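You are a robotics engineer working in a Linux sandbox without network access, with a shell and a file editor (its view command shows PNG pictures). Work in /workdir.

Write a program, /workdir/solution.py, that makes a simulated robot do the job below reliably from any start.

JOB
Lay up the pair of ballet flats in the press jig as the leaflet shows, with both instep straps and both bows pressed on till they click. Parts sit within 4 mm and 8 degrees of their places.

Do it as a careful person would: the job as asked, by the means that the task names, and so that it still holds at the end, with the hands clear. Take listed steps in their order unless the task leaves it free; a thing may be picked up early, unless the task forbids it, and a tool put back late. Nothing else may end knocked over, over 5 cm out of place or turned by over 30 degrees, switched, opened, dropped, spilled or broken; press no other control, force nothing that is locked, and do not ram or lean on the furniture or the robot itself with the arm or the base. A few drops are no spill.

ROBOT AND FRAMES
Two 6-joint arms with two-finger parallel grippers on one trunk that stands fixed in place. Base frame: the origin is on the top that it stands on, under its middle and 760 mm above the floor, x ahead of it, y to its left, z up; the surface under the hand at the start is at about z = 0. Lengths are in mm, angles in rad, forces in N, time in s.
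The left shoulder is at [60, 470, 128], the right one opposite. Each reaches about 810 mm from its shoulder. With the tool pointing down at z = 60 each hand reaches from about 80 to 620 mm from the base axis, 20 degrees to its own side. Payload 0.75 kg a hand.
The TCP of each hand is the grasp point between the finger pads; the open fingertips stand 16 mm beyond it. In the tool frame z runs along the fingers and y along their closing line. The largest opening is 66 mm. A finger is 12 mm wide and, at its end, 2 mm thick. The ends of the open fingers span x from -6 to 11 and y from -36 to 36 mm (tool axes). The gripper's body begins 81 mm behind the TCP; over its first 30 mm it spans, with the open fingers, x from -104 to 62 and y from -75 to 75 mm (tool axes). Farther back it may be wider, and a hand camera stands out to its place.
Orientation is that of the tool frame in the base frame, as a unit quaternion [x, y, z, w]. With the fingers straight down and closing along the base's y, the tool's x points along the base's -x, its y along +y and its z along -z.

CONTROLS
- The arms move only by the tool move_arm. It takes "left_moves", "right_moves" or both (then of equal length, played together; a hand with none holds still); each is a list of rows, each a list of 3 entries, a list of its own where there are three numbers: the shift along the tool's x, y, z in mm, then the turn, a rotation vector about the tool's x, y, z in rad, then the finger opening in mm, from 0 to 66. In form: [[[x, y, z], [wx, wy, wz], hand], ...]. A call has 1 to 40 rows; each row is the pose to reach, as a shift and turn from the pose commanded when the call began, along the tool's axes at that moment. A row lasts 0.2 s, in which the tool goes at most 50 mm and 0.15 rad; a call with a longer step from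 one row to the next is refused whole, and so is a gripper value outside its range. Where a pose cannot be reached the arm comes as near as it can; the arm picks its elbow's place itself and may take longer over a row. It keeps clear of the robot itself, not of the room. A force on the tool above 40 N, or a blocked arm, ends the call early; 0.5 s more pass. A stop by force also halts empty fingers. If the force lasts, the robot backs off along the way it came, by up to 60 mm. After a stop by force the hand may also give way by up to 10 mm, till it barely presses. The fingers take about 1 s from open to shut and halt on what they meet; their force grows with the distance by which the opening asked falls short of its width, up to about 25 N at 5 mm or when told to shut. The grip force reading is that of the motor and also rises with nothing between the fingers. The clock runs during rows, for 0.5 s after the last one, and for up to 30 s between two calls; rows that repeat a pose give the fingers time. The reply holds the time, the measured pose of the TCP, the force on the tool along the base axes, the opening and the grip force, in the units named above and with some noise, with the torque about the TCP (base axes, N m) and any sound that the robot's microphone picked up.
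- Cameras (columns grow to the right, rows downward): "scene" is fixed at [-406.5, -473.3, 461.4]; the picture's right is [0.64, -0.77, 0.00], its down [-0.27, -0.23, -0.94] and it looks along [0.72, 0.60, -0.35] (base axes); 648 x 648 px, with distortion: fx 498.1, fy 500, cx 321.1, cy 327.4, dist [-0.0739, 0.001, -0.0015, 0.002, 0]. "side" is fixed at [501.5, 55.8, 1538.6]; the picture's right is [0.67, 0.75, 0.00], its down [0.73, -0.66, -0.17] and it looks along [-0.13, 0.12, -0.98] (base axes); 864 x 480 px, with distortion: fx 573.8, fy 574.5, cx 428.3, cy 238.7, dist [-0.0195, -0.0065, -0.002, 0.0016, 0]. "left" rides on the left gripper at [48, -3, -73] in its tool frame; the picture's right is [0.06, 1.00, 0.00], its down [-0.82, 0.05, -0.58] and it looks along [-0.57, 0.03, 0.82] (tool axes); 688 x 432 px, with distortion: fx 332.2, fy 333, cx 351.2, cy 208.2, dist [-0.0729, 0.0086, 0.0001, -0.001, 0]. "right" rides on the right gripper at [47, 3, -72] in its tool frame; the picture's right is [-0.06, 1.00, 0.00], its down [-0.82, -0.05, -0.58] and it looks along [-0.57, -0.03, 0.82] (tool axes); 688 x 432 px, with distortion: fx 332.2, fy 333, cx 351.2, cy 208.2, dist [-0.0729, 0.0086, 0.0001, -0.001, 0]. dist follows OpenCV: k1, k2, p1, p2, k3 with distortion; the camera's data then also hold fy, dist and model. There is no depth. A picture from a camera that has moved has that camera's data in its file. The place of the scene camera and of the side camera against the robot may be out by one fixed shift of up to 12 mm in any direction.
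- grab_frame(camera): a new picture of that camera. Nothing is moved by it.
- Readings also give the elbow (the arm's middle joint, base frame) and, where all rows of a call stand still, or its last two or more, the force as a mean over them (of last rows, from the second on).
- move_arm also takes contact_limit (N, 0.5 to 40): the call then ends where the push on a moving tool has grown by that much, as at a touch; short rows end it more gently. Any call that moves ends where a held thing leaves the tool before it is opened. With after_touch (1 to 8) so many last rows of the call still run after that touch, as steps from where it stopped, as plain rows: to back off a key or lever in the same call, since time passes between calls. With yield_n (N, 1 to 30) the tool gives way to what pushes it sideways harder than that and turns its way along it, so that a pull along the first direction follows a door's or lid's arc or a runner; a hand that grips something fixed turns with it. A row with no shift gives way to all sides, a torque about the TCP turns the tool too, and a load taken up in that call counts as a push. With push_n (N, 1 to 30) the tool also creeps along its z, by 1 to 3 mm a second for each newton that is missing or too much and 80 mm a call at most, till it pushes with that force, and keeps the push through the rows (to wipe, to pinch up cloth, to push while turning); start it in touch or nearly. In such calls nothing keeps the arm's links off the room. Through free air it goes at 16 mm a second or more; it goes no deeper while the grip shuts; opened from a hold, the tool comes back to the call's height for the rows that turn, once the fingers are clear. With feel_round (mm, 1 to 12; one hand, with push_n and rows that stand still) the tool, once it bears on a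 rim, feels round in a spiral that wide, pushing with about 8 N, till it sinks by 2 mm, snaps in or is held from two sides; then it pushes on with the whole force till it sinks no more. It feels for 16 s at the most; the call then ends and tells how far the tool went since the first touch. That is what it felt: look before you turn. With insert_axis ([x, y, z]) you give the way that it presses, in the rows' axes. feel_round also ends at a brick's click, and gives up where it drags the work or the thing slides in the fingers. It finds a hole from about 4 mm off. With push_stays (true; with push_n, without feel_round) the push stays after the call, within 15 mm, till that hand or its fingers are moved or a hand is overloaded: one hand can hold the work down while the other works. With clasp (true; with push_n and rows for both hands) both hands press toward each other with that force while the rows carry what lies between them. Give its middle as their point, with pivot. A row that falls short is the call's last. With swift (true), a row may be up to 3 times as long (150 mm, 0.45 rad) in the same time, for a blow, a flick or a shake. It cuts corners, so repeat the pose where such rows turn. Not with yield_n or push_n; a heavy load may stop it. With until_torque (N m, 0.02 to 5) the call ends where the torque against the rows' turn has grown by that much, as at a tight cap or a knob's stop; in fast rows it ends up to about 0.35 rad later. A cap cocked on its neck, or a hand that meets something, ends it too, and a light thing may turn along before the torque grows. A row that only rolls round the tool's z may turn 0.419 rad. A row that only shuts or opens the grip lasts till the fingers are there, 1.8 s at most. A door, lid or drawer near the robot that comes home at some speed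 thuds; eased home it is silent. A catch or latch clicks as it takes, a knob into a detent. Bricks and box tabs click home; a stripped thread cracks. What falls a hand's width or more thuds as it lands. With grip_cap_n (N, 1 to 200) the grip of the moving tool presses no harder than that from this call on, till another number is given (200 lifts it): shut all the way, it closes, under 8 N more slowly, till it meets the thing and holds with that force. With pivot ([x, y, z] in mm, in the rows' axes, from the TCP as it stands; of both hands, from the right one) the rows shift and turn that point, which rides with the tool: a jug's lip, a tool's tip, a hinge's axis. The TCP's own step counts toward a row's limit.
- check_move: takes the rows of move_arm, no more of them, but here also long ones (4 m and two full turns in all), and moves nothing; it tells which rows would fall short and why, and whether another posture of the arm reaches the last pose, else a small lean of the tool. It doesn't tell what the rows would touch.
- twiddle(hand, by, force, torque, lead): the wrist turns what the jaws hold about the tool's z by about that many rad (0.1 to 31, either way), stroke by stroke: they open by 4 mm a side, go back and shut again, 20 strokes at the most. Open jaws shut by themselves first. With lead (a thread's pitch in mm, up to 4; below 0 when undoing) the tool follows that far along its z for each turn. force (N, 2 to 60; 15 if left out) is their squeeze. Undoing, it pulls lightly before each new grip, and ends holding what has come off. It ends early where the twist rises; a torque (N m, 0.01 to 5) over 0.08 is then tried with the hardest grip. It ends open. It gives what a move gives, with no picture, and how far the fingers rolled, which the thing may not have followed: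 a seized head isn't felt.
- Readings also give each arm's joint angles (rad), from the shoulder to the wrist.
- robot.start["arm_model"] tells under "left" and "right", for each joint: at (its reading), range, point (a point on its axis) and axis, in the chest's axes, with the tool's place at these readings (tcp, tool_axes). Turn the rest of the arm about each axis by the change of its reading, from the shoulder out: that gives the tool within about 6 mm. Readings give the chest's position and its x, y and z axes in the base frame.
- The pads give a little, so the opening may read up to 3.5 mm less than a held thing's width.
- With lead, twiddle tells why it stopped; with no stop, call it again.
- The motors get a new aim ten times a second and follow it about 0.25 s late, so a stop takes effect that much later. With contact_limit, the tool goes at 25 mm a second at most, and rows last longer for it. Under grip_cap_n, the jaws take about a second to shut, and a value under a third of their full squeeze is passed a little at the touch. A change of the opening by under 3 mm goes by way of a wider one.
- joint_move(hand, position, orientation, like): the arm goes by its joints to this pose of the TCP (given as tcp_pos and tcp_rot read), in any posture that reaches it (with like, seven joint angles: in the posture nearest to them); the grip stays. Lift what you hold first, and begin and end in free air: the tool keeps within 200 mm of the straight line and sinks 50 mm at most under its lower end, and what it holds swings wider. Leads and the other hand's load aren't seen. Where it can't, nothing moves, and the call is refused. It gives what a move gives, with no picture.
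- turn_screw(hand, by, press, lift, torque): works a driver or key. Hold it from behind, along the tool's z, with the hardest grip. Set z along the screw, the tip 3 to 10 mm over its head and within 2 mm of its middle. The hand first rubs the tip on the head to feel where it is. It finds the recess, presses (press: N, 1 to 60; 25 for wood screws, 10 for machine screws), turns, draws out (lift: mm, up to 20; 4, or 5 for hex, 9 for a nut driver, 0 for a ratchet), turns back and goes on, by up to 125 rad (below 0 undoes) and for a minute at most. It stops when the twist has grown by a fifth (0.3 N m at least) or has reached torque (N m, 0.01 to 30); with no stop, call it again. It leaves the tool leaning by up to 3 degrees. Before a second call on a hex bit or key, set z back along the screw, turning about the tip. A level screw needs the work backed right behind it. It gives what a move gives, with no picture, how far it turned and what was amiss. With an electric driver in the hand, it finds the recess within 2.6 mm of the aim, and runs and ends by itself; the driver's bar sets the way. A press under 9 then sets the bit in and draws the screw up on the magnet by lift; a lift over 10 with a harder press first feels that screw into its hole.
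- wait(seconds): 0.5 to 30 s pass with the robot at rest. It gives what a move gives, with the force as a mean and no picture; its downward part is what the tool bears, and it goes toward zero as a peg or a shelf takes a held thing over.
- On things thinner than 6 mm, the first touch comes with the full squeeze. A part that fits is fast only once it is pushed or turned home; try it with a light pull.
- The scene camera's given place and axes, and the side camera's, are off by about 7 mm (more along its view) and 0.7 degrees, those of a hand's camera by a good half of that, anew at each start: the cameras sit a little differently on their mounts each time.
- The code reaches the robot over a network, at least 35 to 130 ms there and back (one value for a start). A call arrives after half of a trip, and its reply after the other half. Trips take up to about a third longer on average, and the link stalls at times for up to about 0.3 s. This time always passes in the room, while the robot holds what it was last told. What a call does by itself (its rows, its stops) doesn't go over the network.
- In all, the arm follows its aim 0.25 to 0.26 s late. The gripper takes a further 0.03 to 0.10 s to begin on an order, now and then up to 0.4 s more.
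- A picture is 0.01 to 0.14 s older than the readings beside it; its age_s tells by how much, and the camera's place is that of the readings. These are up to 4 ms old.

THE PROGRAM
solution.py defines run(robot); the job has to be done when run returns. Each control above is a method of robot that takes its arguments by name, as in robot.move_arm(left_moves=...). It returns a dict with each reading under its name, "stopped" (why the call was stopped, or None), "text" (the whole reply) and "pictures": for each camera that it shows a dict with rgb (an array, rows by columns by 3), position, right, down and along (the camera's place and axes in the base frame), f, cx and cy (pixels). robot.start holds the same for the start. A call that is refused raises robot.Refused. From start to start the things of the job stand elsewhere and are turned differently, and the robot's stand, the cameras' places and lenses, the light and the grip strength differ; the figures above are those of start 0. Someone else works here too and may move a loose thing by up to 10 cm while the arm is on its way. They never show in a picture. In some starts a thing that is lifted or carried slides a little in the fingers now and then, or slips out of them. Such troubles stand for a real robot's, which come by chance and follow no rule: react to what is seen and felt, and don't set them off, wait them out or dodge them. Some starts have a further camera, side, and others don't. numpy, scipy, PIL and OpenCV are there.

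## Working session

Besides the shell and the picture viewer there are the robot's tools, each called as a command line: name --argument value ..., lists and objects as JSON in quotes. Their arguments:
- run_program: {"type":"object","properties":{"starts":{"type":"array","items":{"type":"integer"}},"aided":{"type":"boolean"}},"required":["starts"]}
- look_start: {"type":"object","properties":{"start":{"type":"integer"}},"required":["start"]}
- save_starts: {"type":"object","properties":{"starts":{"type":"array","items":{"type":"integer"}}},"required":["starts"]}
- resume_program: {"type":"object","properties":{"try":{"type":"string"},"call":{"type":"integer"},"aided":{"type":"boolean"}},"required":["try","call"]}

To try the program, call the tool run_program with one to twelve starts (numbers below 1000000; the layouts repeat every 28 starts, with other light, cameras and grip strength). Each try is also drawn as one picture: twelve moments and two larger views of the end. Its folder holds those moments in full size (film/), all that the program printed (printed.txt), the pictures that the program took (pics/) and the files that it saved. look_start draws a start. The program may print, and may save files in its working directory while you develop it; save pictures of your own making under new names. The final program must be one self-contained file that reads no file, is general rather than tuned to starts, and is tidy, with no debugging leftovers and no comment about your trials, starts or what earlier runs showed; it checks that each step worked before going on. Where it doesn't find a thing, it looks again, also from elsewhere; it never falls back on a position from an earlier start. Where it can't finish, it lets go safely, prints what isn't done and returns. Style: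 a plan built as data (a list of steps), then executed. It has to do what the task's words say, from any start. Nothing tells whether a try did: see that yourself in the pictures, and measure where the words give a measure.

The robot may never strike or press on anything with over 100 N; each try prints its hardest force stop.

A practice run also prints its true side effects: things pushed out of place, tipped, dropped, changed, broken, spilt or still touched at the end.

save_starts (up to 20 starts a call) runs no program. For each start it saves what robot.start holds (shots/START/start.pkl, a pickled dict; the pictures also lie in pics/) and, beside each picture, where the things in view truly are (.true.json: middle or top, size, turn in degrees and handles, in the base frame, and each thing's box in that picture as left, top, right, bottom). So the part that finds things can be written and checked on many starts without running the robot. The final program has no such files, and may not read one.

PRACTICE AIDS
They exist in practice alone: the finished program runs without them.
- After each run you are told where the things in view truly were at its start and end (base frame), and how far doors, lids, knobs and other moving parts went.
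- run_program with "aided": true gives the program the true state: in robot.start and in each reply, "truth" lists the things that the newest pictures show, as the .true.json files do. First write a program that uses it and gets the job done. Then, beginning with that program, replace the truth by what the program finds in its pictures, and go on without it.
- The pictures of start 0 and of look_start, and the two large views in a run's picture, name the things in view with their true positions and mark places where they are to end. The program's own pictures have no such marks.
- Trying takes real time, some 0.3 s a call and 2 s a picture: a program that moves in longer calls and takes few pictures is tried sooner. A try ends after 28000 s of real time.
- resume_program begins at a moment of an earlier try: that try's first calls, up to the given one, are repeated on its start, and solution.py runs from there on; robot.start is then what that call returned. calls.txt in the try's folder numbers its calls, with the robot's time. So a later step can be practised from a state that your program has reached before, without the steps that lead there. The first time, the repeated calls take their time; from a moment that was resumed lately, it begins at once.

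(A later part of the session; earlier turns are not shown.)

```bash
cd /workdir && cat src/f_world.py src/g_sight.py src/i_room.py src/z_plan.py
```

```text
# ---------------------------------------------------------------- what is known of the arms and the things

def spread(across, up, tilt, turn):
    return np.array([across, across, up, tilt, tilt, turn])


SLID, SEATED, SHIFTED = spread(2.5, 1.5, 0.04, 0.04), spread(0.8, 0.4, 0.01, 0.015), spread(7, 1, 0.02, 0.15)
SWUNG = np.array([6, 2, 5, 0.04, 0.15, 0.06])
# An arm's errors: its joints' zeros, its stand, its flange, and a part that wanders with the posture.
ARM_SPREAD = np.r_[0.04, 0.015, 0.015, 0.045, 0.04, 0.05, spread(6, 6, 0.006, 0.006), spread(0.6, 0.6, 0.004, 0.004),
                   spread(0.4, 0.4, 0.002, 0.002)]
ARM_SLOT = {hand: slice(24 * k, 24 * k + 24) for k, hand in enumerate(HANDS)}


class Thing:
    """A rigid thing with its pose: in the base frame, or in the tool's frame of the hand that holds it."""

    def __init__(self, kind, side, T, topple=()):
        self.kind, self.side, self.pose, self.topple = kind, side, T, topple
        self.holder, self.finder, self.quality, self.failed_grips = None, None, 0.0, []
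        self.covered = self.handled = self.relayed = self.strayed = False

    @property
    def meshes(self):
        return meshes_of(self.kind, self.side, self.topple)

    @property
    def points(self):
        return points_of(self.kind, self.side, self.topple)

    @property
    def size(self):
        return np.ptp(self.points, axis=0)

    @property
    def middle(self):
        return carry(self.pose, (0, 0, self.size[2] / 2))

    def on_nearest_face(self):
        """The same thing in the same pose, but counted as lying on the face that is nearest to being its lowest."""
        own = self.pose @ lie_of(self.kind, self.side, self.topple)
        return min((Thing(self.kind, self.side, own @ inv(lie_of(self.kind, self.side, topple)), topple)
                    for topple in ((), *FACES.get(self.kind, ()))), key=lambda thing: lean(thing.pose))


class World:
    """One Kalman filter over the errors of both arms and the poses of all things."""

    def __init__(self):
        self.clicked, self.popped = False, False
        self.wipe()

    def wipe(self):
        self.errors = {hand: np.zeros(24) for hand in HANDS}
        self.mounts, self.postures, self.things, self.lost = {}, {}, [], {}
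        self.covariance = np.diag(np.tile(ARM_SPREAD, 2) ** 2)

    @contextlib.contextmanager
    def supposing(self):
        """What is added or taken in within this block is undone after it."""
        things, covariance = list(self.things), self.covariance.copy()
        errors, poses = {hand: self.errors[hand].copy() for hand in HANDS}, [thing.pose for thing in things]
        postures = dict(self.postures)
        yield
        self.things, self.covariance, self.errors, self.postures = things, covariance, errors, postures
        for thing, T in zip(things, poses):
            thing.pose = T

    def all_of(self, kind):
        return [thing for thing in self.things if thing.kind == kind]

    def start_anew(self, hand):
        """Forgets the things that only this arm knows, and keeps its errors as a good guess only."""
        for thing in [thing for thing in self.things if thing.finder == hand]:
            self.forget(thing)
        slot = ARM_SLOT[hand]
        self.covariance[slot, slot] = 2 * self.covariance[slot, slot] + 0.01 * np.diag(ARM_SPREAD ** 2)

    def stand_and_flange(self, hand):
        errors, at = self.errors[hand], pose(shoulder(hand))
        return at @ step_pose(errors[6:12]) @ inv(at), step_pose(errors[12:18] + errors[18:])

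    def tool(self, hand, q):
        """Where the tool truly is at these joint readings."""
        stand, flange = self.stand_and_flange(hand)
        return stand @ forward(hand, q + self.errors[hand][:6]) @ flange

    def joints(self, hand, T):
        """The joint readings at which the tool truly is at T; None where there are none."""
        stand, flange = self.stand_and_flange(hand)
        q = inverse(hand, inv(stand) @ T @ inv(flange))
        return None if q is None else q - self.errors[hand][:6]

    def slot(self, thing):
        first = 48 + 6 * self.things.index(thing)
        return slice(first, first + 6)

    def add(self, hand, q, thing, doubt):
        """Adds a thing that this hand's camera has shown, so that its place in plan is as unsure as the hand's."""
        self.things.append(thing)
        self.covariance = np.pad(self.covariance, (0, 6))
        slopes = adjoint(inv(thing.pose) @ self.tool(hand, q)) @ self.tool_slopes(hand, q)
        slopes[2:5] = 0
        self.change_frame(thing, thing.pose, slopes, None)
        self.loosen(thing, doubt)

    def forget(self, thing):
        slot = self.slot(thing)
        self.covariance = np.delete(np.delete(self.covariance, slot, 0), slot, 1)
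        self.things.remove(thing)

    def lose(self, thing, around):
        """Drops a thing from the map, to be searched for round this place."""
        self.lost[thing.kind] = around
        self.forget(thing)

    def loosen(self, thing, doubt):
        self.covariance[self.slot(thing), self.slot(thing)] += np.diag(doubt ** 2)

    def wander(self, hand, q):
        """In a new posture, part of what the last pictures told about the tool's place no longer holds."""
        keep, self.postures[hand] = np.exp(-1.5 * np.linalg.norm(q - self.postures.get(hand, q))), q
        slot = slice(ARM_SLOT[hand].stop - 6, ARM_SLOT[hand].stop)
        self.errors[hand][18:] *= keep
        self.covariance[slot] *= keep
        self.covariance[:, slot] *= keep
        self.covariance[slot, slot] += np.diag(ARM_SPREAD[18:] ** 2 * (1 - keep ** 2))

    def tool_slopes(self, hand, q):
        slopes = np.zeros((6, len(self.covariance)))
        slopes[:, ARM_SLOT[hand]] = np.hstack([jacobian(hand, q + self.errors[hand][:6]),
                                               adjoint(inv(self.tool(hand, q)) @ pose(shoulder(hand))), np.eye(6), np.eye(6)])
        return slopes

    def in_tool(self, hand, q, thing):
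        """A thing's pose in the tool's frame, and how its step there hangs on the filter's state."""
        T = thing.pose if thing.holder else inv(self.tool(hand, q)) @ thing.pose
        slopes = np.zeros((6, len(self.covariance))) if thing.holder else -adjoint(inv(T)) @ self.tool_slopes(hand, q)
        slopes[:, self.slot(thing)] += np.eye(6)
        return T, slopes

    def change_frame(self, thing, T, slopes, holder):
        change = np.eye(len(self.covariance))
        change[self.slot(thing)] = slopes
        self.covariance = change @ self.covariance @ change.T
        thing.pose, thing.holder = T, holder

    def take(self, hand, q, thing):
        self.change_frame(thing, *self.in_tool(hand, q, thing), hand)

    def leave(self, hand, q, thing):
        slopes = adjoint(inv(thing.pose)) @ self.tool_slopes(hand, q)
        slopes[:, self.slot(thing)] += np.eye(6)
        self.change_frame(thing, self.tool(hand, q) @ thing.pose, slopes, None)

    def seat(self, thing, base, place, doubt):
        """Puts a thing at this place in the frame of another."""
        slopes = np.zeros((6, len(self.covariance)))
        slopes[:, self.slot(base)] = adjoint(inv(place))
        self.change_frame(thing, base.pose @ place, slopes, None)
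        self.loosen(thing, doubt)

    def update(self, slopes, information, pull):
        """Takes in a measurement of slopes @ state, given as its information matrix and that times its innovation."""
        linked = self.covariance @ slopes.T
        gain = linked @ np.linalg.inv(np.eye(len(pull)) + information @ slopes @ linked)
        state = gain @ pull
        self.covariance -= gain @ information @ linked.T
        self.covariance = (self.covariance + self.covariance.T) / 2
        for hand in HANDS:
            self.errors[hand] += state[ARM_SLOT[hand]]
        for thing, step in zip(self.things, state[48:].reshape(-1, 6)):
            thing.pose = thing.pose @ step_pose(step)

    def pin(self, thing, T, doubt):
        """Takes in that a thing's pose is T."""
        slopes = np.zeros((6, len(self.covariance)))
        slopes[:, self.slot(thing)] = np.eye(6)
        self.update(slopes, np.diag(doubt ** -2.0), pose_step(inv(thing.pose) @ T) / doubt ** 2)

    def tie(self, thing, base, place, doubt):
        """Takes in that a thing lies at this place in the frame of another, unless that is too great a surprise."""
        now = inv(base.pose) @ thing.pose
        slopes = np.zeros((6, len(self.covariance)))
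        slopes[:, self.slot(thing)], slopes[:, self.slot(base)] = np.eye(6), -adjoint(inv(now))
        step = pose_step(inv(now) @ place)
        if step @ np.linalg.solve(slopes @ self.covariance @ slopes.T + np.diag(doubt ** 2), step) > 40:
            return False
        self.update(slopes, np.diag(doubt ** -2.0), step / doubt ** 2)
        return True


# ---------------------------------------------------------------- following things in a picture

class Sight:
    """One picture of a hand's camera, with the joint readings and the opening at which it was taken."""

    def __init__(self, world, hand, q, picture, opening, dice):
        self.world, self.hand, self.q, self.picture, self.dice = world, hand, q, picture, dice
        self.fits = {}
        picture.hide_fingers(world.mounts[hand], opening)

    @property
    def camera(self):
        return self.world.tool(self.hand, self.q) @ self.world.mounts[self.hand]

    @property
    def things(self):
        return [thing for thing in self.world.things if {thing.holder, thing.finder} <= {None, self.hand}]

    def expected(self, thing):
        return inv(self.world.mounts[self.hand] if thing.holder else self.camera) @ thing.pose

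    def share_shown(self, thing):
        points = probes_of("leaflet")[0][0] if thing.kind == "leaflet" else thing.points
        return self.picture.shows(carry(self.expected(thing), points)).mean()

    def size_shown(self, thing):
        return self.share_shown(thing) * thing.size[:2].sum() / np.linalg.norm(self.expected(thing)[:3, 3])

    def cover(self, thing, material=None):
        """The pixels on which a thing should show, with a small margin; if it has this material, only those of it."""
        mask, T = np.zeros_like(self.picture.clear), self.expected(thing)
        shapes = [face for mesh in thing.meshes if mesh.material == material
                  for face in carry(T, mesh.points)[mesh.faces] if np.linalg.det(face) < 0] or [carry(T, thing.points)]
        if thing.kind == "leaflet":
            shapes = [np.linspace(shapes[0][:4], np.roll(shapes[0][:4], 1, 0), 20).reshape(-1, 3)]
        for points in (points[points[:, 2] > 10] for points in shapes):
            if len(points) > 2:
                cv2.fillConvexPoly(mask, cv2.convexHull(np.int32(self.picture.pixels(points).round())), 1)
        return cv2.dilate(mask, np.ones((5, 5))) > 0

    def heights(self, pixels):
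        """The heights of what should show at these pixels."""
        camera, rays = self.camera, self.picture.rays(pixels)
        pieces = [piece for thing in self.things if thing.kind != "leaflet" and self.share_shown(thing) > 0
                  for piece in pieces_of(thing.meshes, self.expected(thing))]
        depth = np.minimum(cast_rays(pieces, rays)[0], 1e4)
        return np.maximum(carry(camera, rays * depth[:, None])[:, 2], 0)

    def sunk(self, thing):
        """By how much a thin thing is supposed to lie below what bears it, which would hide it."""
        if thing.holder or thing.size[2] > 6:
            return 0.0
        points = carry(thing.pose, thing.points[::len(thing.points) // 12] * [0.7, 0.7, 0])
        others = [other for other in self.things if other is not thing and not other.holder and gap(other.pose, thing.pose) < 130]
        depth = np.median(ground(others, points) - points[:, 2])
        return depth if 0 < depth < 5 else 0.0

    def others(self, thing):
        """The pieces of the other things that may lie before or behind this one."""
        def box(points):
            xy = points[:, :2] / np.maximum(points[:, 2:], 1e-3)
            return xy.min(0), xy.max(0)

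        low, high = box(carry(self.expected(thing), thing.points))
        pieces, lowered = [], pose(self.expected(thing)[:3, 2] * -self.sunk(thing))
        for other in self.things:
            if other is not thing:
                T = lowered @ self.expected(other)
                points = carry(T, other.points)
                start, end = box(points)
                if points[:, 2].max() > 10 and (start < high + 0.05).all() and (end > low - 0.05).all():
                    pieces += pieces_of(other.meshes, T)
        return pieces

    def fit(self, thing, extra=np.zeros(6)):
        """Fits a thing near its expected pose, which may be out by an extra doubt; tells how great a surprise that is."""
        self.world.wander(self.hand, self.q)
        _, slopes = self.world.in_tool(self.hand, self.q, thing)
        expected = self.expected(thing)
        narrow = slopes @ self.world.covariance @ slopes.T + self.floor(thing, expected)
        wide = narrow + np.diag(extra ** 2)
        fit = Fit(self.picture, thing.meshes, expected, wide, self.others(thing), self.dice)
        step = pose_step(inv(expected) @ fit.pose)
        fit.surprise, fit.jump = step @ np.linalg.solve(wide, step), step @ np.linalg.solve(narrow, step)
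        return fit

    @staticmethod
    def floor(thing, T):
        """The covariance that no number of marks brings down, since shapes and edges are only known so well."""
        size = thing.size[:2]
        ray = inv(T)[:3, 3]
        distance = np.linalg.norm(ray)
        blur = 0.1 + 0.0006 * distance
        floor = np.diag(np.r_[[blur] * 3, 3 * blur / size[1], 3 * blur / size[0], 1.5 * blur / size.max()] ** 2)
        floor[:3, :3] += np.outer(ray, ray) * (2 * blur / size.mean()) ** 2
        return floor

    def take_in(self, thing, fit):
        _, slopes = self.world.in_tool(self.hand, self.q, thing)
        pull = fit.information @ pose_step(inv(self.expected(thing)) @ fit.pose) + fit.pull
        damping = np.linalg.inv(np.eye(6) + fit.information @ self.floor(thing, fit.pose))
        self.world.update(slopes, damping @ fit.information, damping @ pull)

    def follow(self, thing, *extras, limit=30):
        """Looks for a thing where it is expected, then ever farther off, and takes in what is seen."""
        extra, fit = None, self.fit(thing)
        for doubt in extras:
            if fit.quality > LOOKS[thing.kind].quality + 0.1 and fit.surprise < 12:
                break
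            other = self.fit(thing, doubt)
            if other.surprise < 30 and (other.quality > fit.quality + 0.04 or fit.surprise > 12):
                extra, fit = doubt, other
        self.fits[thing] = fit
        if fit.quality < 0.75 * LOOKS[thing.kind].quality or fit.surprise > limit:
            return False
        if extra is not None and fit.jump > 12:
            self.world.loosen(thing, extra)
        self.take_in(thing, fit)
        return True

    def follow_all(self, but=(), most=5):
        """Follows the things that show largest; those that are not quite where the others suggest may have slid."""
        things = [thing for thing in self.things if not thing.holder and not thing.covered and thing not in but]
        things = [thing for thing in things if thing.kind != "leaflet" and self.share_shown(thing) > 0.2]
        things = sorted(things, key=self.size_shown, reverse=True)[:most]
        agreed = [thing for thing in things if self.follow(thing, limit=12)]
        for thing in things:
            if self.fits[thing].surprise > 12:
                self.follow(thing, *[SLID] * bool(agreed and thing.kind in SEATS))


# ---------------------------------------------------------------- room to move

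# Balls (x, y, z, radius) that enclose the gripper's body, and the finger on its +y side when shut.
BODY_BALLS = np.array([(0, 50, -102, 32), (0, -50, -102, 32), (0, 0, -105, 38), (44, 0, -88, 24), (-80, 0, -118, 34),
                       (-42, 0, -122, 34), (0, 0, -150, 42), (0, 0, -200, 45)], float)
FINGER_BALLS = np.array([(3, 0.5, 13, 3), (2, 1.5, 4, 6), (0, 4, -10, 10), (0, 8, -28, 15), (0, 12, -56, 24)], float)
TRUNK = (((0, 0, 0), (0, 0, 70), 56), ((0, 0, 70), (-60, 0, 700), 36))
BASE_DRUMS, BASE_BOX = ((112, 88), (60, 170)), np.array([(-200, -75, 0), (-60, 75, 85)])
EASEL_DEPTH, EASEL_HEIGHT = 175.0, 266.0


def box_distance(points, low, high):
    beyond = np.maximum(low - points, points - high)
    return np.linalg.norm(np.maximum(beyond, 0), axis=1) + np.minimum(beyond.max(1), 0)


def rod_distance(points, start, end, radius):
    start, along = np.asarray(start, float), np.subtract(end, start)
    share = np.clip((points - start) @ along / (along @ along), 0, 1)
    return np.linalg.norm(points - start - share[:, None] * along, axis=1) - radius


def drum_distance(points, radius, height):
    return box_distance(np.c_[np.linalg.norm(points[:, :2], axis=1), points[:, 2]], -1e3, np.array([radius, height]))


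def thing_distance(thing, points):
    local = carry(inv(thing.pose), points)
    if thing.kind == "leaflet":
        before = local @ [-np.cos(LEAFLET_LEAN), 0, np.sin(LEAFLET_LEAN)]
        return np.maximum(before, box_distance(local, np.array([0, -212, 0]), np.array([EASEL_DEPTH, 212, EASEL_HEIGHT])))
    return box_distance(local, thing.points.min(0), thing.points.max(0))


def ground(things, points):
    """The height of what lies under each of these points."""
    view = inv(pose([*points[:, :2].mean(0), 2000], TOOL_DOWN))
    pieces = [piece for thing in things if thing.kind != "leaflet" for piece in pieces_of(thing.meshes, view @ thing.pose)]
    rays = carry(view, points)
    return np.maximum(2000 - cast_rays(pieces, rays / rays[:, 2:])[0], 0)


def placed(T, balls):
    return np.c_[carry(T, balls[:, :3]), balls[:, 3]]


def finger_balls(opening):
    one = FINGER_BALLS + [0, opening / 2, 0, 0]
    return np.vstack([one, one * [1, -1, 1, 1]])


def load_balls(thing, T):
    """A thing's bounds as a grid of balls without size, for its pose T."""
    low, high = thing.points.min(0), thing.points.max(0)
    grid = np.meshgrid(*[np.linspace(a, b, 2 + int((b - a) / 45)) for a, b in zip(low, high)], 0)
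    return placed(T, np.stack(grid, -1).reshape(-1, 4))


def link_balls(hand, q):
    _, (_, _, elbow, wrist, _, _), _ = linkage(hand, q)
    return ring(np.linspace(elbow, wrist, 4, endpoint=False), 42)


def room_among(things, balls):
    """The least distance between balls and things, or the bench."""
    distances = [balls[:, 2]] + [thing_distance(thing, balls[:, :3]) for thing in things]
    return (np.min(distances, axis=0) - balls[:, 3]).min()


def base_distance(hand, points):
    """How far points are from the space round an arm's base out of which the robot keeps its hands."""
    local = points - shoulder(hand) * [1, 1, 0]
    return np.min([drum_distance(local, *drum) for drum in BASE_DRUMS] + [box_distance(local, *BASE_BOX)], axis=0)


def cell_distance(world, points):
    """How far points are from what stands tall: the trunk and the easel."""
    easels = [thing_distance(easel, points) for easel in world.all_of("leaflet")]
    return np.min([rod_distance(points, *rod) for rod in TRUNK] + easels, axis=0)


def room_for_arm(world, hand, q, extra):
    """The room that the cell leaves an arm at these joint readings, with further balls given in its tool's frame."""
    balls = np.vstack([BODY_BALLS, extra])
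    true = np.vstack([placed(world.tool(hand, q), balls), link_balls(hand, q + world.errors[hand][:6])])
    return min((cell_distance(world, true[:, :3]) - true[:, 3]).min(),
               (base_distance(hand, carry(forward(hand, q), balls[:, :3])) - balls[:, 3]).min())


def clash(things, balls):
    """By how much balls, if they come from above, sink into things."""
    near = [thing for thing in things if (thing_distance(thing, balls[:, :3]) < balls[:, 3]).any()]
    rims = (balls[:, None, :3] + balls[:, None, 3:] * ring(circle(0.85, steps=6), -0.3)).reshape(-1, 3)
    return max((ground(near, rims) - rims[:, 2]).max(), 0) if near else 0.0


# ---------------------------------------------------------------- the plan

LEAFLET_ORDER = ("heel", "sole", "shank", "cushion", "insole", "gel", "upper", "strap", "bow")
PLAN = ([Step("survey"), Step("locate", "jig"), Step("locate", "leaflet")]
        + [Step("lay", kind, side) for kind in LEAFLET_ORDER for side in (1, -1)]
        + [Step("check", kind, side) for side in (-1, 1) for kind in ("upper", "strap", "bow")])
MOST_TRIES = 12


def told(step):
    return " ".join(filter(None, (step.action, {1: "left", -1: "right"}.get(step.side), step.kind)))


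def carry_out(worker, plan):
    """Works through the steps, each with more slack for every new try, and returns those that are not done."""
    todo, tries = list(plan), collections.Counter()
    while todo and tries[todo[0]] < MOST_TRIES:
        step = todo[0]
        try:
            todo[:1] = getattr(worker, step.action)(step, slack=0.2 * tries[step])
        except Exception as mishap:
            print(f"{told(step)}: {mishap}")
            worker.recover()
            tries[step] += 3 * isinstance(mishap, NotFound)
        tries[step] += 1
    return todo


def run(robot):
    worker = Worker(robot)
    left = carry_out(worker, PLAN) + carry_out(worker, [Step("withdraw")])
    print("Not done: " + "; ".join(map(told, left)) if left else "Both shoes are laid up.")
```

```bash
cd /workdir && cat src/c_parts.py; cat sv.py rp.py t33.py devwrap.py mk.py
```

```text
# ---------------------------------------------------------------- the things of the job
# Each in its own frame: x towards the toe, y to the left, z up from its underside; handed ones for the left foot.

LAST = [(94.7, -7.4), (93.5, 2.5), (85.0, 14.1), (70.7, 23.3), (55.4, 28.7), (38.3, 31.3), (19.8, 29.9), (-5.5, 25.5),
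        (-39.5, 22.9), (-69.2, 22.2), (-88.4, 15.9), (-94.9, 0.0), (-88.4, -15.8), (-68.7, -21.8), (-39.7, -20.4),
        (-15.9, -19.8), (5.8, -23.4), (25.6, -29.1), (45.3, -32.1), (63.5, -29.7), (79.1, -24.6), (90.7, -16.1)]
UPPER_BULGE = [(94.4, -7.4, 21.0), (92.4, 2.0, 21.9), (83.6, 12.5, 23.4), (69.4, 20.7, 24.7), (54.6, 25.6, 25.8),
               (38.0, 28.7, 26.3), (20.1, 27.4, 25.4), (-4.9, 23.3, 24.1), (-39.9, 21.4, 24.5), (-69.8, 21.6, 26.7),
               (-86.2, 17.4, 28.2), (-95.4, 0.0, 28.5), (-86.4, -17.3, 28.0), (-69.9, -21.5, 26.0), (-40.0, -20.2, 23.3),
               (-14.9, -20.1, 22.3), (5.2, -23.7, 22.6), (25.2, -29.0, 23.1), (46.1, -31.7, 23.0), (63.4, -29.2, 22.5),
               (79.1, -24.3, 21.7), (90.7, -15.9, 20.9)]
TOPLINE = [(38.6, -1.0, 28.6), (37.7, 3.9, 28.5), (34.2, 10.0, 28.0), (27.9, 14.9, 27.4), (20.2, 17.7, 27.2),
           (10.0, 19.6, 27.6), (-4.0, 20.0, 28.9), (-19.9, 19.3, 30.8), (-44.8, 18.9, 34.6), (-70.7, 18.8, 40.0),
           (-86.7, 15.3, 43.0), (-95.0, -0.2, 44.0), (-86.6, -15.1, 43.2), (-70.9, -19.1, 39.5), (-45.2, -18.2, 34.2),
           (-25.2, -17.1, 31.2), (-8.1, -17.8, 29.5), (5.8, -18.7, 29.5), (17.8, -18.8, 28.8), (27.6, -16.3, 28.7),
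           (34.0, -11.8, 28.5), (37.9, -5.8, 28.5)]
LEAFLET_LEAN = 0.53
LEAFLET_SHOES = [(-128, 48), (-108, 78), (-118, 68), (-94, 37), (-74, 68), (-84, 57), (85, 73), (116, 73), (44, 160), (69, 152)]
INSOLE_ON_TRAY = np.array([-5.0, -37.0])
NEST = np.array([-3.4, 52.0])
PLATE_TOP, RIM_TOP, PAD_TOP, TRAY_TOP, PEDESTAL_TOP = 9.9, 14.7, 17.2, 5.1, 15.0
POCKET_FLOOR, SOLE_FLOOR, SOLE_TOP, INSOLE_TOP, LEDGE_TOP, STUD_TOP = 3.0, 6.4, 13.3, 2.4, 18.7, 31.5
HEEL_X, SHANK_X, CUSHION_X, GEL_X = -73.4, -18.9, 41.2, -67.5
LEDGES, STUD = (-11.9, 1.6), (51.1, -2.3)


def jig_meshes():
    meshes = [slab(rounded(226.5, 198.0, 1, -1.9, steps=2), 0, PLATE_TOP, "plate", 0.4)]
    for y in (NEST[1], -NEST[1]):
        inner = d_shape(51.6, 47.8, 4.1, HEEL_X, y)
        rim = outset(inner, ((4.3, PLATE_TOP), (4.2, RIM_TOP), (1.3, RIM_TOP), (0, PLATE_TOP)))
        meshes += [slab(rounded(123.6, 55.1, 1.5, 25.4, y, 2), PLATE_TOP, PAD_TOP, "rubber", 0.4),
                   loft(rim, "rubber", caps=(False, False))]
    return meshes


def tray_meshes():
    pedestals = ((19, 16, -75.5, 43), (28, 22, -13.5, 43), (36, 8, 59, 43), (8, 32, -55, -37), (8, 32, 42, -37))
    return [slab(rounded(189.6, 134.6, 0.5, steps=2), 0, TRAY_TOP, "wood")] + [
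        slab(rounded(length, width, 0.2, x, y, 2), TRAY_TOP, PEDESTAL_TOP - 0.2, "wood", marks=False)
        for length, width, x, y in pedestals]


def sole_meshes():
    last, inside = smooth(LAST), 0.3
    wall = outset(last, ((3.3, 0), (3.3, 2), (3.6, SOLE_TOP - 1), (2.9, SOLE_TOP), (2.4, SOLE_TOP), (inside, SOLE_FLOOR)))
    pockets = [circle(3.7, -78.9, steps=8), circle(3.7, -60.9, steps=8), rounded(55.9, 13.5, 1.4, SHANK_X, -0.2, 2),
               rounded(44.1, 36.0, 3.7, CUSHION_X, -0.4)]
    return [loft(wall, "sole", caps=(True, False)), pierced(grown(last, inside), SOLE_FLOOR, pockets, "sole")] + [
        loft(outset(outline, ((-0.2, POCKET_FLOOR), (0, SOLE_FLOOR))), "pocket", caps=(True, False)) for outline in pockets]


def insole_meshes():
    return [slab(smooth(LAST), 0, INSOLE_TOP, "insole"), patch(rounded(30.8, 24.8, 4.4, GEL_X), INSOLE_TOP, "window")]


def upper_meshes():
    last, bulge, top = smooth(LAST), smooth(UPPER_BULGE), smooth(TOPLINE)
    foot, hem = outset(last, ((-0.2, 0), (-2.0, 0)))
    skin = [(1 - s) ** 2 * foot + 2 * s * (1 - s) * bulge + s * s * top for s in np.linspace(0, 1, 6)]
    tube = [(0.9 * np.cos(a), top[:, 2] + 1.5 * np.sin(a)) for a in np.linspace(-0.5, 1.5, 7) * np.pi]
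    pin = outset(circle(2.0, *STUD), ((0, STUD_TOP), (0, STUD_TOP + 2.1), (-1, STUD_TOP + 3.2)))
    return [loft(skin, "pink", caps=(False, False), back="lining"), loft([hem, foot], "lining", caps=(False, False)),
            loft(outset(top[:, :2], tube), "piping", caps=(False, False)), loft(pin, "gold"),
            slab(circle(5.4, *STUD, 16), 28.9, STUD_TOP, "gold", 0.4)] + [
        slab(rounded(13.5, 7, 0.5, LEDGES[0], LEDGES[1] + y * 24.9, 2), 15.6, LEDGE_TOP, "gold", 0.2) for y in (1, -1)]


def strap_meshes():
    half = np.array([(27.2, 0), (27.3, 5.0), (27.4, 10.4), (26.8, 14.6), (24.9, 18.9), (21.8, 22.5), (17.3, 25.6), (12.1, 27.9),
                     (6.1, 29.2)])
    outer = np.vstack([half, [(0, 29.7)], half[::-1] * [-1, 1]])
    inner = outer + 2.5 * unit(np.gradient(outer, axis=0))[:, ::-1] * [-1, 1]
    x = 5.9
    cuts = np.array([[[x, *i], [x, *o], [-x, *o], [-x, *i]] for o, i in zip(outer, inner)])
    return [loft(cuts, "pink", closed=False), loft(cuts[:, [3, 0]], "insole", (False, False), closed=False, marks=False)]


def bow_meshes():
    half = np.array([(3.0, 5.1), (8.8, 15.1), (7.8, 17.8)])
    plan = np.vstack([half, [(0, 18.8)], half[::-1] * [-1, 1]])
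    wing = loft(outset(plan, ((-1.1, 0), (0, 1.3), (0, 7.0), (-1.9, 9.2))), "ribbon")
    knot = outset(circle(5.3, steps=16), ((-0.5, 0), (0, 1), (0, 7.6), (-1.0, 8.9), (-1.9, 9.8)))
    return [wing, mirrored(wing), loft(knot, "gold")]


def on_leaflet(points):
    """Points of the sheet, given to the right of its middle and up from its foot, in the easel's frame."""
    right, up = np.asarray(points, float).T
    return np.c_[up * np.sin(LEAFLET_LEAN), -right, up * np.cos(LEAFLET_LEAN)]


def leaflet_meshes():
    def sheet(corners, material, forward):
        return Mesh(on_leaflet(corners) - [forward, 0, 0], [(0, 1, 2), (0, 2, 3)], material)

    return [sheet([(-210, 6), (210, 6), (210, 303), (-210, 303)], "paper", 0),
            sheet([(70.5, 18), (130.5, 18), (130.5, 86), (70.5, 86)], "print", 0.1),
            sheet([(-150, 41), (-87, 19), (-52, 73), (-115, 93)], "print", 0.1)]


BUILDERS = {
    "jig": jig_meshes,
    "leaflet": leaflet_meshes,
    "tray": tray_meshes,
    "heel": lambda: [slab(d_shape(49.9, 46.0, 3.3), 0, 7.4, "heel", 0.3)],
    "sole": sole_meshes,
    "shank": lambda: [slab(rounded(54.0, 11.4, 0.5, steps=2), 0, 1.2, "steel")],
    "cushion": lambda: [slab(rounded(41.5, 33.7, 3.6, steps=4), 0, 3.8, "cushion", 0.6)],
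    "insole": insole_meshes,
    "gel": lambda: [slab(rounded(29.0, 23.1, 5.0, steps=4), 0, 5.6, "gel", 0.8)],
    "upper": upper_meshes,
    "strap": strap_meshes,
    "bow": bow_meshes,
}
HANDED = ("sole", "insole", "upper")
SAME_TURNED_ROUND = ("shank", "cushion", "gel", "strap", "bow")
# Turns (degrees about x and y) that bring a part onto the other faces on which it may lie after a fall; and the turns
# that are tried when it is sought, which include leaning and leave out what looks the same.
ON_SIDE, ON_END, UPSIDE_DOWN = ((90, 0), (-90, 0)), ((0, 90), (0, -90)), (0, 180)
FACES = {"sole": (*ON_SIDE, UPSIDE_DOWN), "insole": (UPSIDE_DOWN,), "upper": (*ON_SIDE, UPSIDE_DOWN),
         "strap": (*ON_END, UPSIDE_DOWN), "bow": (*ON_END, UPSIDE_DOWN)}
SOUGHT = {kind: ((33, 0), (-33, 0), (62, 0), (-62, 0), *FACES[kind]) for kind in HANDED}
SOUGHT.update(strap=(ON_END[0], UPSIDE_DOWN), bow=(ON_END[0],), heel=((48, 0), (-48, 0), (0, 48), (0, -48)))
SOUGHT.update(dict.fromkeys(("shank", "cushion", "gel"), ((50, 0), (0, 50))))


def resting(points, turn):
    """The pose that gives these points such a turn, and then sets them on the ground over the origin."""
    R = Rotation.from_rotvec([*turn, 0], degrees=True).as_matrix()
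    turned = points @ R.T
    return pose(-np.r_[(turned.min(0) + turned.max(0))[:2] / 2, turned[:, 2].min()], R)


def lie_of(kind, side, topple):
    """A part's own frame within the level frame that it is given when it has toppled."""
    return resting(points_of(kind, side), topple) if topple else np.eye(4)


@functools.lru_cache(None)
def meshes_of(kind, side=1, topple=()):
    if topple:
        T = lie_of(kind, side, topple)
        return [Mesh(carry(T, mesh.points), mesh.faces, mesh.material, mesh.back, mesh.marks) for mesh in meshes_of(kind, side)]
    return BUILDERS[kind]() if side > 0 else [mirrored(mesh) for mesh in meshes_of(kind)]


@functools.lru_cache(None)
def points_of(kind, side=1, topple=()):
    return np.vstack([mesh.points for mesh in meshes_of(kind, side, topple)])
# offline survey replay helpers
from rp import *
def survey_sights(name, seed=1):
    d=rundir(name);C=pickle.load(open(d+'/calls.pkl','rb'))
    w=Worker(Fake(C)); w.dice=np.random.default_rng(seed); last=C['start']; shots={h:[] for h in HANDS}; truth=None
    for e in C['log']:
        nm,kw,r=e
        if isinstance(r,str): continue
        if nm=='grab_frame':
            h=kw['camera']
            shots[h].append((decode(r)['pictures'][h],inverse(h,pose(last[h+'_tcp_pos'],Rotation.from_quat(last[h+'_tcp_rot']).as_matrix())),last[h+'_gripper_width']))
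            if sum(map(len,shots.values()))==20: break
        else: last=r
    sights=[]
    for h in HANDS:
        s=shots[h]
        w.casts[h]=cast=np.median([unit(Picture.bench_colour(d['rgb'])) for d,_,_ in s],0)
        w.world.mounts[h]=fit_mount([(Picture(d,cast),Marks.of_fingers(o)) for d,_,o in (s[5],s[-1])],w.arms[h].given_mount)
        sights+=[Sight(w.world,h,q,Picture(d,cast),o,w.dice) for d,q,o in s[:-1]]
    return w,sights,C
def stock(w): return ' '.join(f'{t.kind}({t.pose[0,3]:.0f},{t.pose[1,3]:.0f})q{t.quality:.2f}' for t in w.world.things)
# offline replay of a dev run
import glob,pickle,sys,time,os,builtins
_src=''.join(open(f).read() for f in sorted(glob.glob('/workdir/src/*.py')))
_dev=open('/workdir/devwrap.py').read().split('_print = print')[0]
open('/workdir/_all.py','w').write(_src+'\n'+_dev)
exec(compile(_src+'\n'+_dev,'/workdir/_all.py','exec'))
from sheet import sheet
DRAW=False;VERBOSE=False
def rundir(name): return sorted(glob.glob(f'/workdir/runs/{name}*'))[-1]
def decode(r):
    r=dict(r)
    if r.get('pictures'): r['pictures']={k:dict(v,rgb=np.ascontiguousarray(cv2.imdecode(v['rgb'],1)[...,::-1])) for k,v in r['pictures'].items()}
    return r
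class Done(BaseException): pass
class Fake:
    class Refused(Exception): pass
    def __init__(s,C,n=0): s.start=C['start'];s.log=C['log'];s.i=n
    def __getattr__(s,name):
        if name.startswith('__'): raise AttributeError(name)
        def call(**kw):
            if s.i>=len(s.log): raise Done
            if s.log[s.i][0]!=name:
                if name=='grab_frame':
                    while s.log[s.i][0]!=name: s.i+=1
                else: return s.last
            nm,k,r=s.log[s.i];s.i+=1
            if isinstance(r,str): raise s.Refused(r)
            if name!='grab_frame': s.last=r
            return decode(r)
        return call
def state(name,step):
    d=rundir(name);C=pickle.load(open(d+'/calls.pkl','rb'));S=pickle.load(open(d+'/snaps.pkl','rb'))
    f=Fake(C);spy=Spy(f);w=Worker(spy);restore(w,S[step]);f.i=spy.n;return w,C
def sights_of(w,C,calls=None):
    """all pictures of a run as sights: {picture number: (sight, call index, truth)}"""
    out={};n=0;last=C['start']
    for i,e in enumerate(C['log']):
        if e is None: continue
        nm,kw,r=e
        if isinstance(r,str): continue
        if nm=='grab_frame':
            n+=1
            if calls is None or n in calls:
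                h=kw['camera'];S=Sight(w.world,h,inverse(h,pose(last[h+'_tcp_pos'],Rotation.from_quat(last[h+'_tcp_rot']).as_matrix())),Picture(decode(r)['pictures'][h],w.casts[h]),last[h+'_gripper_width'],w.dice);S.truth=r.get('truth');S.call=i+1;out[n]=S
        else: last=r
    return out
def zoom(S,things,box,k=4,wire=False,rot=True):
    x0,y0,x1,y1=box;W,H=S.picture.size
    im=np.clip(S.picture.rgb[...,::-1],0,255).astype(np.uint8)[::-1,::-1][y0:y1,x0:x1]
    im=cv2.resize(((im/255.)**.7*255).astype(np.uint8),None,fx=k,fy=k,interpolation=cv2.INTER_CUBIC)
    def px(p): return ((np.array([W-1,H-1])-S.picture.pixels(p)-[x0,y0])+.5)*k-.5
    for t in things:
        T=S.expected(t)
        m=Marks.in_sight(S.picture,t.meshes,T,S.others(t),most=600)
        for u in px(carry(T,m.points)): cv2.circle(im,(int(u[0]*8),int(u[1]*8)),9,(0,255,0),-1,cv2.LINE_AA,3)
    return im
from sv import *
def agreement(sights):
    fits = [sight.fit(thing) for sight in sights for thing in sight.things if thing.kind in HANDED and sight.share_shown(thing) > 0.4]
    return sum(fit.quality * fit.count for fit in fits) / (sum(fit.count for fit in fits) + 50)
for name in sys.argv[1:]:
    brk=name.endswith('x');t0=time.time()
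    w,sights,C=survey_sights(name.rstrip('x'))
    if brk: w.world.mounts['left']=w.world.mounts['left']@step_pose(np.array([-5,-5,5,-.06,.06,0]))
    take_stock(sights)
    cnt=collections.Counter(t.kind for t in w.world.things)
    print(name,[round(agreement([s for s in sights if s.hand==h]),2) for h in HANDS],{k:cnt[k] for k in LOOKS if cnt[k]!=(1 if k in('jig','leaflet') else 2)},'%.0f'%(time.time()-t0),flush=True)


# ================= dev only
import pickle, time, os, sys, traceback
np.set_printoptions(precision=2, suppress=True, linewidth=220)
NAMES = {'low heel': 'heel', 'steel shank': 'shank', 'forefoot cushion': 'cushion', 'gel heel pad': 'gel', 'instep strap': 'strap', 'white bow': 'bow'}
class Spy:
    def __init__(s, robot):
        s.robot, s.start, s.Refused, s.log, s.n, s.truth, s.sight, s.npic = robot, robot.start, robot.Refused, [], 0, None, None, 0
        s.worker, s.step, s.dropped = None, None, {}
        s.dice = np.random.default_rng(int(abs(robot.start['left_tcp_pos'][0] * 1000 + robot.start['right_tcp_pos'][1] * 10)) + globals().get('SEED', 0))
    def __getattr__(s, name):
        if name.startswith('__'): raise AttributeError(name)
        def call(**kw):
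            s.flush()
            s.n += 1
            try: r = getattr(s.robot, name)(**kw)
            except s.Refused as e:
                s.log.append((name, kw, str(e))); print('   REFUSED', s.n, name, e); raise
            if r.get('truth'): s.truth = r['truth']
            if name == 'grab_frame' and 'heard' in r['text']: print('   !! heard in picture', s.n)
            c = dict(r)
            if name == 'grab_frame':
                s.npic += 1
                c['pictures'] = {k: dict(v, rgb=cv2.imencode('.jpg', v['rgb'][..., ::-1], [1, 97, cv2.IMWRITE_JPEG_SAMPLING_FACTOR, cv2.IMWRITE_JPEG_SAMPLING_FACTOR_444])[1]) for k, v in r['pictures'].items()}
            else:
                extra = [l for l in r['text'].split('\n') if not l.startswith(('left_', 'right_', 'chest', 'clock', 'left joints', 'right joints', 'truth', 'stops so far'))]
                if extra or r['stopped']: print('   !!', s.n, name, extra or r['stopped'])
            s.log.append((name, kw, c))
            return r
        return call
    def flush(s):
        if s.sight is not None:
            S, n, tag = s.sight; s.sight = None
            print(f'   pic{n} c{s.n} {tag} ' + ' '.join(f"{t.kind}{'*' if t is S.load else ''}:{f.quality:.2f}/{f.count}/{f.surprise:.0f}/{f.jump:.0f}" for t, f in S.fits.items()))
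            if DRAW: RECORDS.append(record(S, n, tag, s))
            if DRAW: cv2.imwrite(f'o{n:03d}.jpg', overlay_of(S, f'{n} {tag}'), [1, 90])
RECORDS = []
def record(S, n, tag, spy):
    items = []
    for t in S.things:
        if S.share_shown(t) > 0.02:
            f = S.fits.get(t); items.append(dict(kind=t.kind, side=t.side, topple=t.topple, T=S.expected(t), q=f.quality if f else 0, n=f.count if f else 0, held=bool(t.holder), sur=getattr(f, 'surprise', 99), covered=t.covered))
    return dict(n=n, call=spy.n, tag=tag, cast=S.cast, mount=S.world.mounts[S.hand], opening=S.opening, items=items, camera=S.camera)
def overlay_of(S, txt):
    im = np.ascontiguousarray(np.clip(S.picture.rgb[..., ::-1], 0, 255).astype(np.uint8))
    for t, f in S.fits.items():
        if f.count:
            for u in S.picture.pixels(carry(f.pose, f.marks.points))[::2]:
                cv2.circle(im, (int(u[0] * 8), int(u[1] * 8)), 5, (0, 255, 255) if t is S.load else (0, 255, 0), -1, cv2.LINE_AA, 3)
    im = cv2.rotate(im, cv2.ROTATE_180); cv2.putText(im, txt, (5, 20), 0, 0.6, (0, 255, 255), 2); return im
DRAW = True
VERBOSE = True
_look, _send, _open = Worker.look, Arm.send, Arm.set_opening
def look(self, arm, *a, **k):
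    S = _look(self, arm, *a, **k); S.load = arm.load; S.cast = self.casts[arm.hand]; S.opening = arm.width; self.robot.sight = (S, self.robot.npic, sys._getframe(1).f_code.co_name + '<' + sys._getframe(2).f_code.co_name); return S
def send(self, q):
    try: _send(self, q)
    finally:
        if VERBOSE and sys._getframe(1).f_code.co_name in ('lower', 'rise'):
            T = self.tool; want = self.world.tool(self.hand, q)
            print(f'     c{self.robot.n} {self.hand[0]} {sys._getframe(1).f_code.co_name:6s} tip', carry(T, FINGERTIP).round(1), 'off', (T[:3, 3] - want[:3, 3]).round(1), 'dq', ((self.q - q) * 1000).round().astype(int), f'F{self.push:.0f} w{self.width:.1f}')
def opening(self, w):
    T0 = self.tool; _open(self, w)
    if VERBOSE: print(f'     c{self.robot.n} open {w:.0f} -> {self.width:.1f} moved', (self.tool[:3, 3] - T0[:3, 3]).round(1), f'F{self.push:.0f}')
_lose = World.lose
def lose(self, thing, around): print('   LOST', thing.kind, np.round(around)); _lose(self, thing, around)
def tell(t): return f'{t.kind}{t.side:+d} top{t.topple} {carry(t.pose, (0, 0, t.size[2] / 2)).round(1)} yaw {np.degrees(heading(t.pose)):.0f} lean {np.degrees(lean(t.pose)):.0f} q{t.quality:.2f}'
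def truth_near(w, kind, p):
    c = [e for k, e in true_things(w.robot.truth) if k == kind]
    if not c or p is None: return ''
    e = min(c, key=lambda e: np.hypot(*(np.array(e['centre'][:2]) - p[:2])))
    return f"TRUE {e['centre']} {e['yaw'] + 90} tilt {e['tilt']}"
_search = Worker.search
def search(self, kind, side):
    n = self.robot.npic; had = list(self.known(kind)); t0 = time.process_time()
    try: return _search(self, kind, side)
    finally:
        self.robot.flush(); new = [t for t in self.known(kind) if t not in had]
        print('   SEARCH', kind, self.robot.npic - n, f'views cpu {time.process_time() - t0:.0f}:', *map(tell, new), truth_near(self, kind, new[0].pose[:3, 3] if new else self.world.lost.get(kind)))
_strays = strays
def strays(sights, kind, side, within):
    out = _strays(sights, kind, side, within)
    if out: print('     strays', len(sights), *[tell(t) + ';' for t in out[:4]])
    return out
_relay = Worker.relay
def relay(self, thing, target): print('   RELAY', tell(thing)); _relay(self, thing, target)
_pick = Worker.pick
def pick(self, thing, hold):
    print('     hold', hold.arm.hand, f'cost {hold.cost:.1f}', np.round(hold.grip, 1).tolist(), 'lean %.0f' % np.degrees(np.pi - lean(thing.pose @ hold.tool)))
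    w = self; d = w.robot.dice; hold.arm.doom = None
    if d.random() < (DROPS.get(thing.kind, 0) if isinstance(DROPS, dict) else DROPS) and getattr(w.robot, 'dropped', {}).get(w.robot.step, 0) < DROPS_A_STEP: hold.arm.doom = d.choice(DROP_AT)
    _pick(self, thing, hold)
World.lose, Worker.search, Worker.relay, Worker.pick = lose, search, relay, pick
DROPS, DROPS_A_STEP, DROP_AT = 0, 1, ['lift', 'lift', 'way', 'way', 'over']
def drop(arm, how):
    d = arm.robot.dice; arm.doom = None
    arm.robot.dropped = dict(getattr(arm.robot, 'dropped', {})); arm.robot.dropped[arm.robot.step] = arm.robot.dropped.get(arm.robot.step, 0) + 1
    T = arm.tool @ pose(FINGERTIP) @ pose(rotation=rot_y(d.normal() * (0.25 if arm.load.size[0] < 100 else 0.06))) @ pose(-FINGERTIP)
    q = arm.within_reach(T)
    if q is not None: _send(arm, q)
    print('   DROP', arm.load.kind, how, carry(arm.tool, FINGERTIP).round())
    _open(arm, arm.width + 6); _open(arm, 0)
    raise Mishap('dropped on purpose')
_rise, _travel, _line_up = Arm.rise, Arm.travel, Worker.line_up
def rise(self, by):
    _rise(self, by)
    if self.load and getattr(self, 'doom', None) == 'lift': drop(self, 'lift')
def travel(self, goal):
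    if self.load and getattr(self, 'doom', None) == 'way':
        T0, T1 = self.tool, self.world.tool(self.hand, goal); u = self.robot.dice.uniform(0.2, 1)
        T = self.world.tool(self.hand, self.q + u * (goal - self.q)); self.doom = None
        self.go_near(raised(T, max(0, 85 - T[2, 3]))); drop(self, 'way')
    _travel(self, goal)
def line_up(self, arm, aim, from_afar):
    _line_up(self, arm, aim, from_afar)
    if getattr(arm, 'doom', None) == 'over': drop(arm, 'over')
Arm.rise, Arm.travel, Worker.line_up = rise, travel, line_up
_appr = Arm.approach
def approach(self, T, *a, **k):
    _appr(self, T, *a, **k)
    if VERBOSE: print(f'     c{self.robot.n} approach off', (self.tool[:3, 3] - T[:3, 3]).round(1), 'yaw %.1f' % (1000 * wrap(heading(self.tool) - heading(T))), 'trim', (self.trims[self.backwards, JOINTS] * 1000).round().astype(int), f'F{self.push:.0f}')
_sits = Worker.sits
def sits(self, thing, aim, slack, arm=None):
    n = self.robot.npic; r = _sits(self, thing, aim, slack, arm); self.robot.flush()
    print('   sits', thing.kind, r, self.robot.npic - n, '%.1f %.1f' % misfit(thing, thing.pose, aim.turned_to(thing).target), truth_near(self, thing.kind, thing.pose[:3, 3])); return r
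Worker.sits = sits
Worker.look, Arm.send, Arm.set_opening, Arm.approach = look, send, opening, approach
def true_things(truth):
    out = []
    for t in truth or []:
        n = t['name']; k = NAMES.get(n) or n.split()[-1]
        out.append((k, t))
    return out
def show_truth(w, kind, side):
    t = w.laid.get((kind, side))
    if t is None or not w.robot.truth: return
    c = [e for k, e in true_things(w.robot.truth) if k == kind]
    if c:
        e = min(c, key=lambda e: np.hypot(*(np.array(e['centre'][:2]) - t.pose[:2, 3])))
        print('   TRUE', kind, e['centre'], 'yaw', e['yaw'], 'tilt', e.get('tilt'), e.get('foot_top_z'), 'est', t.pose[:3, 3].round(1), '%.1f %.1f' % (np.degrees(heading(t.pose)), np.degrees(lean(t.pose))))
def dump(w):
    spy = w.robot
    w.robot = None
    for a in w.arms.values(): a.robot = None
    b = {'worker': {k: v for k, v in w.__dict__.items() if k not in ('world', 'arms', 'laid')},
         'world': {k: v for k, v in w.world.__dict__.items() if k != 'things'}, 'things': [t.__dict__ for t in w.world.things],
         'laid': {k: w.world.things.index(t) for k, t in w.laid.items() if t in w.world.things},
         'arms': {h: {k: v for k, v in a.__dict__.items() if k not in ('world', 'load', 'hold')} for h, a in w.arms.items()}, 'n': spy.n, 'npic': spy.npic}
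    b = pickle.dumps(b)
    w.robot = spy
    for a in w.arms.values(): a.robot = spy
    return b
def restore(w, b):
    b = pickle.loads(b); spy = w.robot
    w.__dict__.update(b['worker']); w.world.__dict__.update(b['world']); w.world.things = []
    for d in b['things']:
        t = Thing(d['kind'], d['side'], d['pose']); t.__dict__.update(d); w.world.things.append(t)
    w.laid = {k: w.world.things[i] for k, i in b['laid'].items()}
    for h, a in w.arms.items(): a.__dict__.update(b['arms'][h]); a.robot = spy
    if not hasattr(w, 'v2'):
        for t in w.world.things:
            if t.kind == 'tray' and t.pose[1, 3] < 0 and abs(heading(t.pose)) < 1.5:
                _, sl = w.world.slot(t), np.zeros((6, len(w.world.covariance))); sl[:, w.world.slot(t)] = adjoint(flat(0, 0, 0, np.pi)); w.world.change_frame(t, t.pose @ flat(0, 0, 0, np.pi), sl, None)
    w.robot = spy; spy.n, spy.npic = b['n'], b['npic']
SNAPS = {}
T0 = time.time()
def wrap_step(name):
    inner = getattr(Worker, name)
    def outer(w, step, slack):
        spy = w.robot; spy.flush()
        key = (step.kind, step.side) if name == 'lay' else tuple(step)
        if key not in SNAPS and name != 'survey': SNAPS[key] = dump(w)
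        if spy.step != key: print(f"STEP {step.kind if name == 'lay' else name + ':' + step.kind} {step.side} call {spy.n} real {time.time() - T0:.0f} cpu {time.process_time():.0f}")
        spy.step = key
        out = inner(w, step, slack); spy.flush()
        if name == 'survey': print('STOCK', *[f'{t.kind}({t.pose[0,3]:.0f},{t.pose[1,3]:.0f})q{t.quality:.2f}' for t in w.world.things])
        if name == 'lay' and step not in out: show_truth(w, step.kind, step.side)
        if out and out != [step]: print('   THEN', '; '.join(map(told, out)))
        return out
    setattr(Worker, name, outer)
for name in ('survey', 'locate', 'lay', 'check', 'withdraw'): wrap_step(name)
def run(robot):
    spy = Spy(robot)
    if RESUME: spy.start = pickle.load(open(f'/workdir/runs/{RESUME[0]}/calls.pkl', 'rb'))['start']
    w = Worker(spy); w.v2 = True; plan = PLAN if STEPS >= 18 else PLAN[:STEPS + 3]
    try:
        if RESUME:
            restore(w, pickle.load(open(f'/workdir/runs/{RESUME[0]}/snaps.pkl', 'rb'))[RESUME[1]])
            plan = plan[PLAN.index(Step(*(('lay',) + RESUME[1])[-3:])):]
            spy.log = [None] * spy.n
        if 'experiment' in globals():
            if not RESUME: carry_out(w, PLAN[:3])
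            plan = experiment(w) or []
        left = carry_out(w, plan) + carry_out(w, [Step('withdraw')])
        if left: print('NOT DONE', '; '.join(map(told, left)))
        print(f'END call {spy.n} real {time.time() - T0:.0f} cpu {time.process_time():.0f}')
    except Exception:
        print(traceback.format_exc())
    finally:
        spy.flush()
        pickle.dump(SNAPS, open('snaps.pkl', 'wb')); pickle.dump(RECORDS, open('records.pkl', 'wb'))
        pickle.dump(dict(start=dict(spy.start, pictures={h: dict(spy.start['pictures'][h], rgb=None) for h in HANDS}), log=spy.log), open('calls.pkl', 'wb'))
_print = print
_out = open('log.txt', 'w', buffering=1)
def print(*a, **k):
    _print(*a, **k, file=_out)
    e = sys.exc_info()[1]
    if e is not None and not isinstance(e, Mishap) and sys._getframe(1).f_code.co_name == 'carry_out': _print(traceback.format_exc(), file=_out)
# mk.py final | mk.py STEPS [RESUME] [extra file / settings]
import sys,glob,os
src=''.join(open(f).read() for f in sorted(glob.glob('/workdir/src/*.py')))
if sys.argv[1]=='final': open('/workdir/solution.py','w').write(src)
else:
    res=eval(sys.argv[2]) if len(sys.argv)>2 else None
    extra=''.join((open(a).read() if os.path.exists(a) else a)+'\n' for a in sys.argv[3:])
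    open('/workdir/solution.py','w').write(src+f'\nSTEPS={int(sys.argv[1])}\nRESUME={res!r}\n'+open('/workdir/devwrap.py').read()+'\n'+extra)
```

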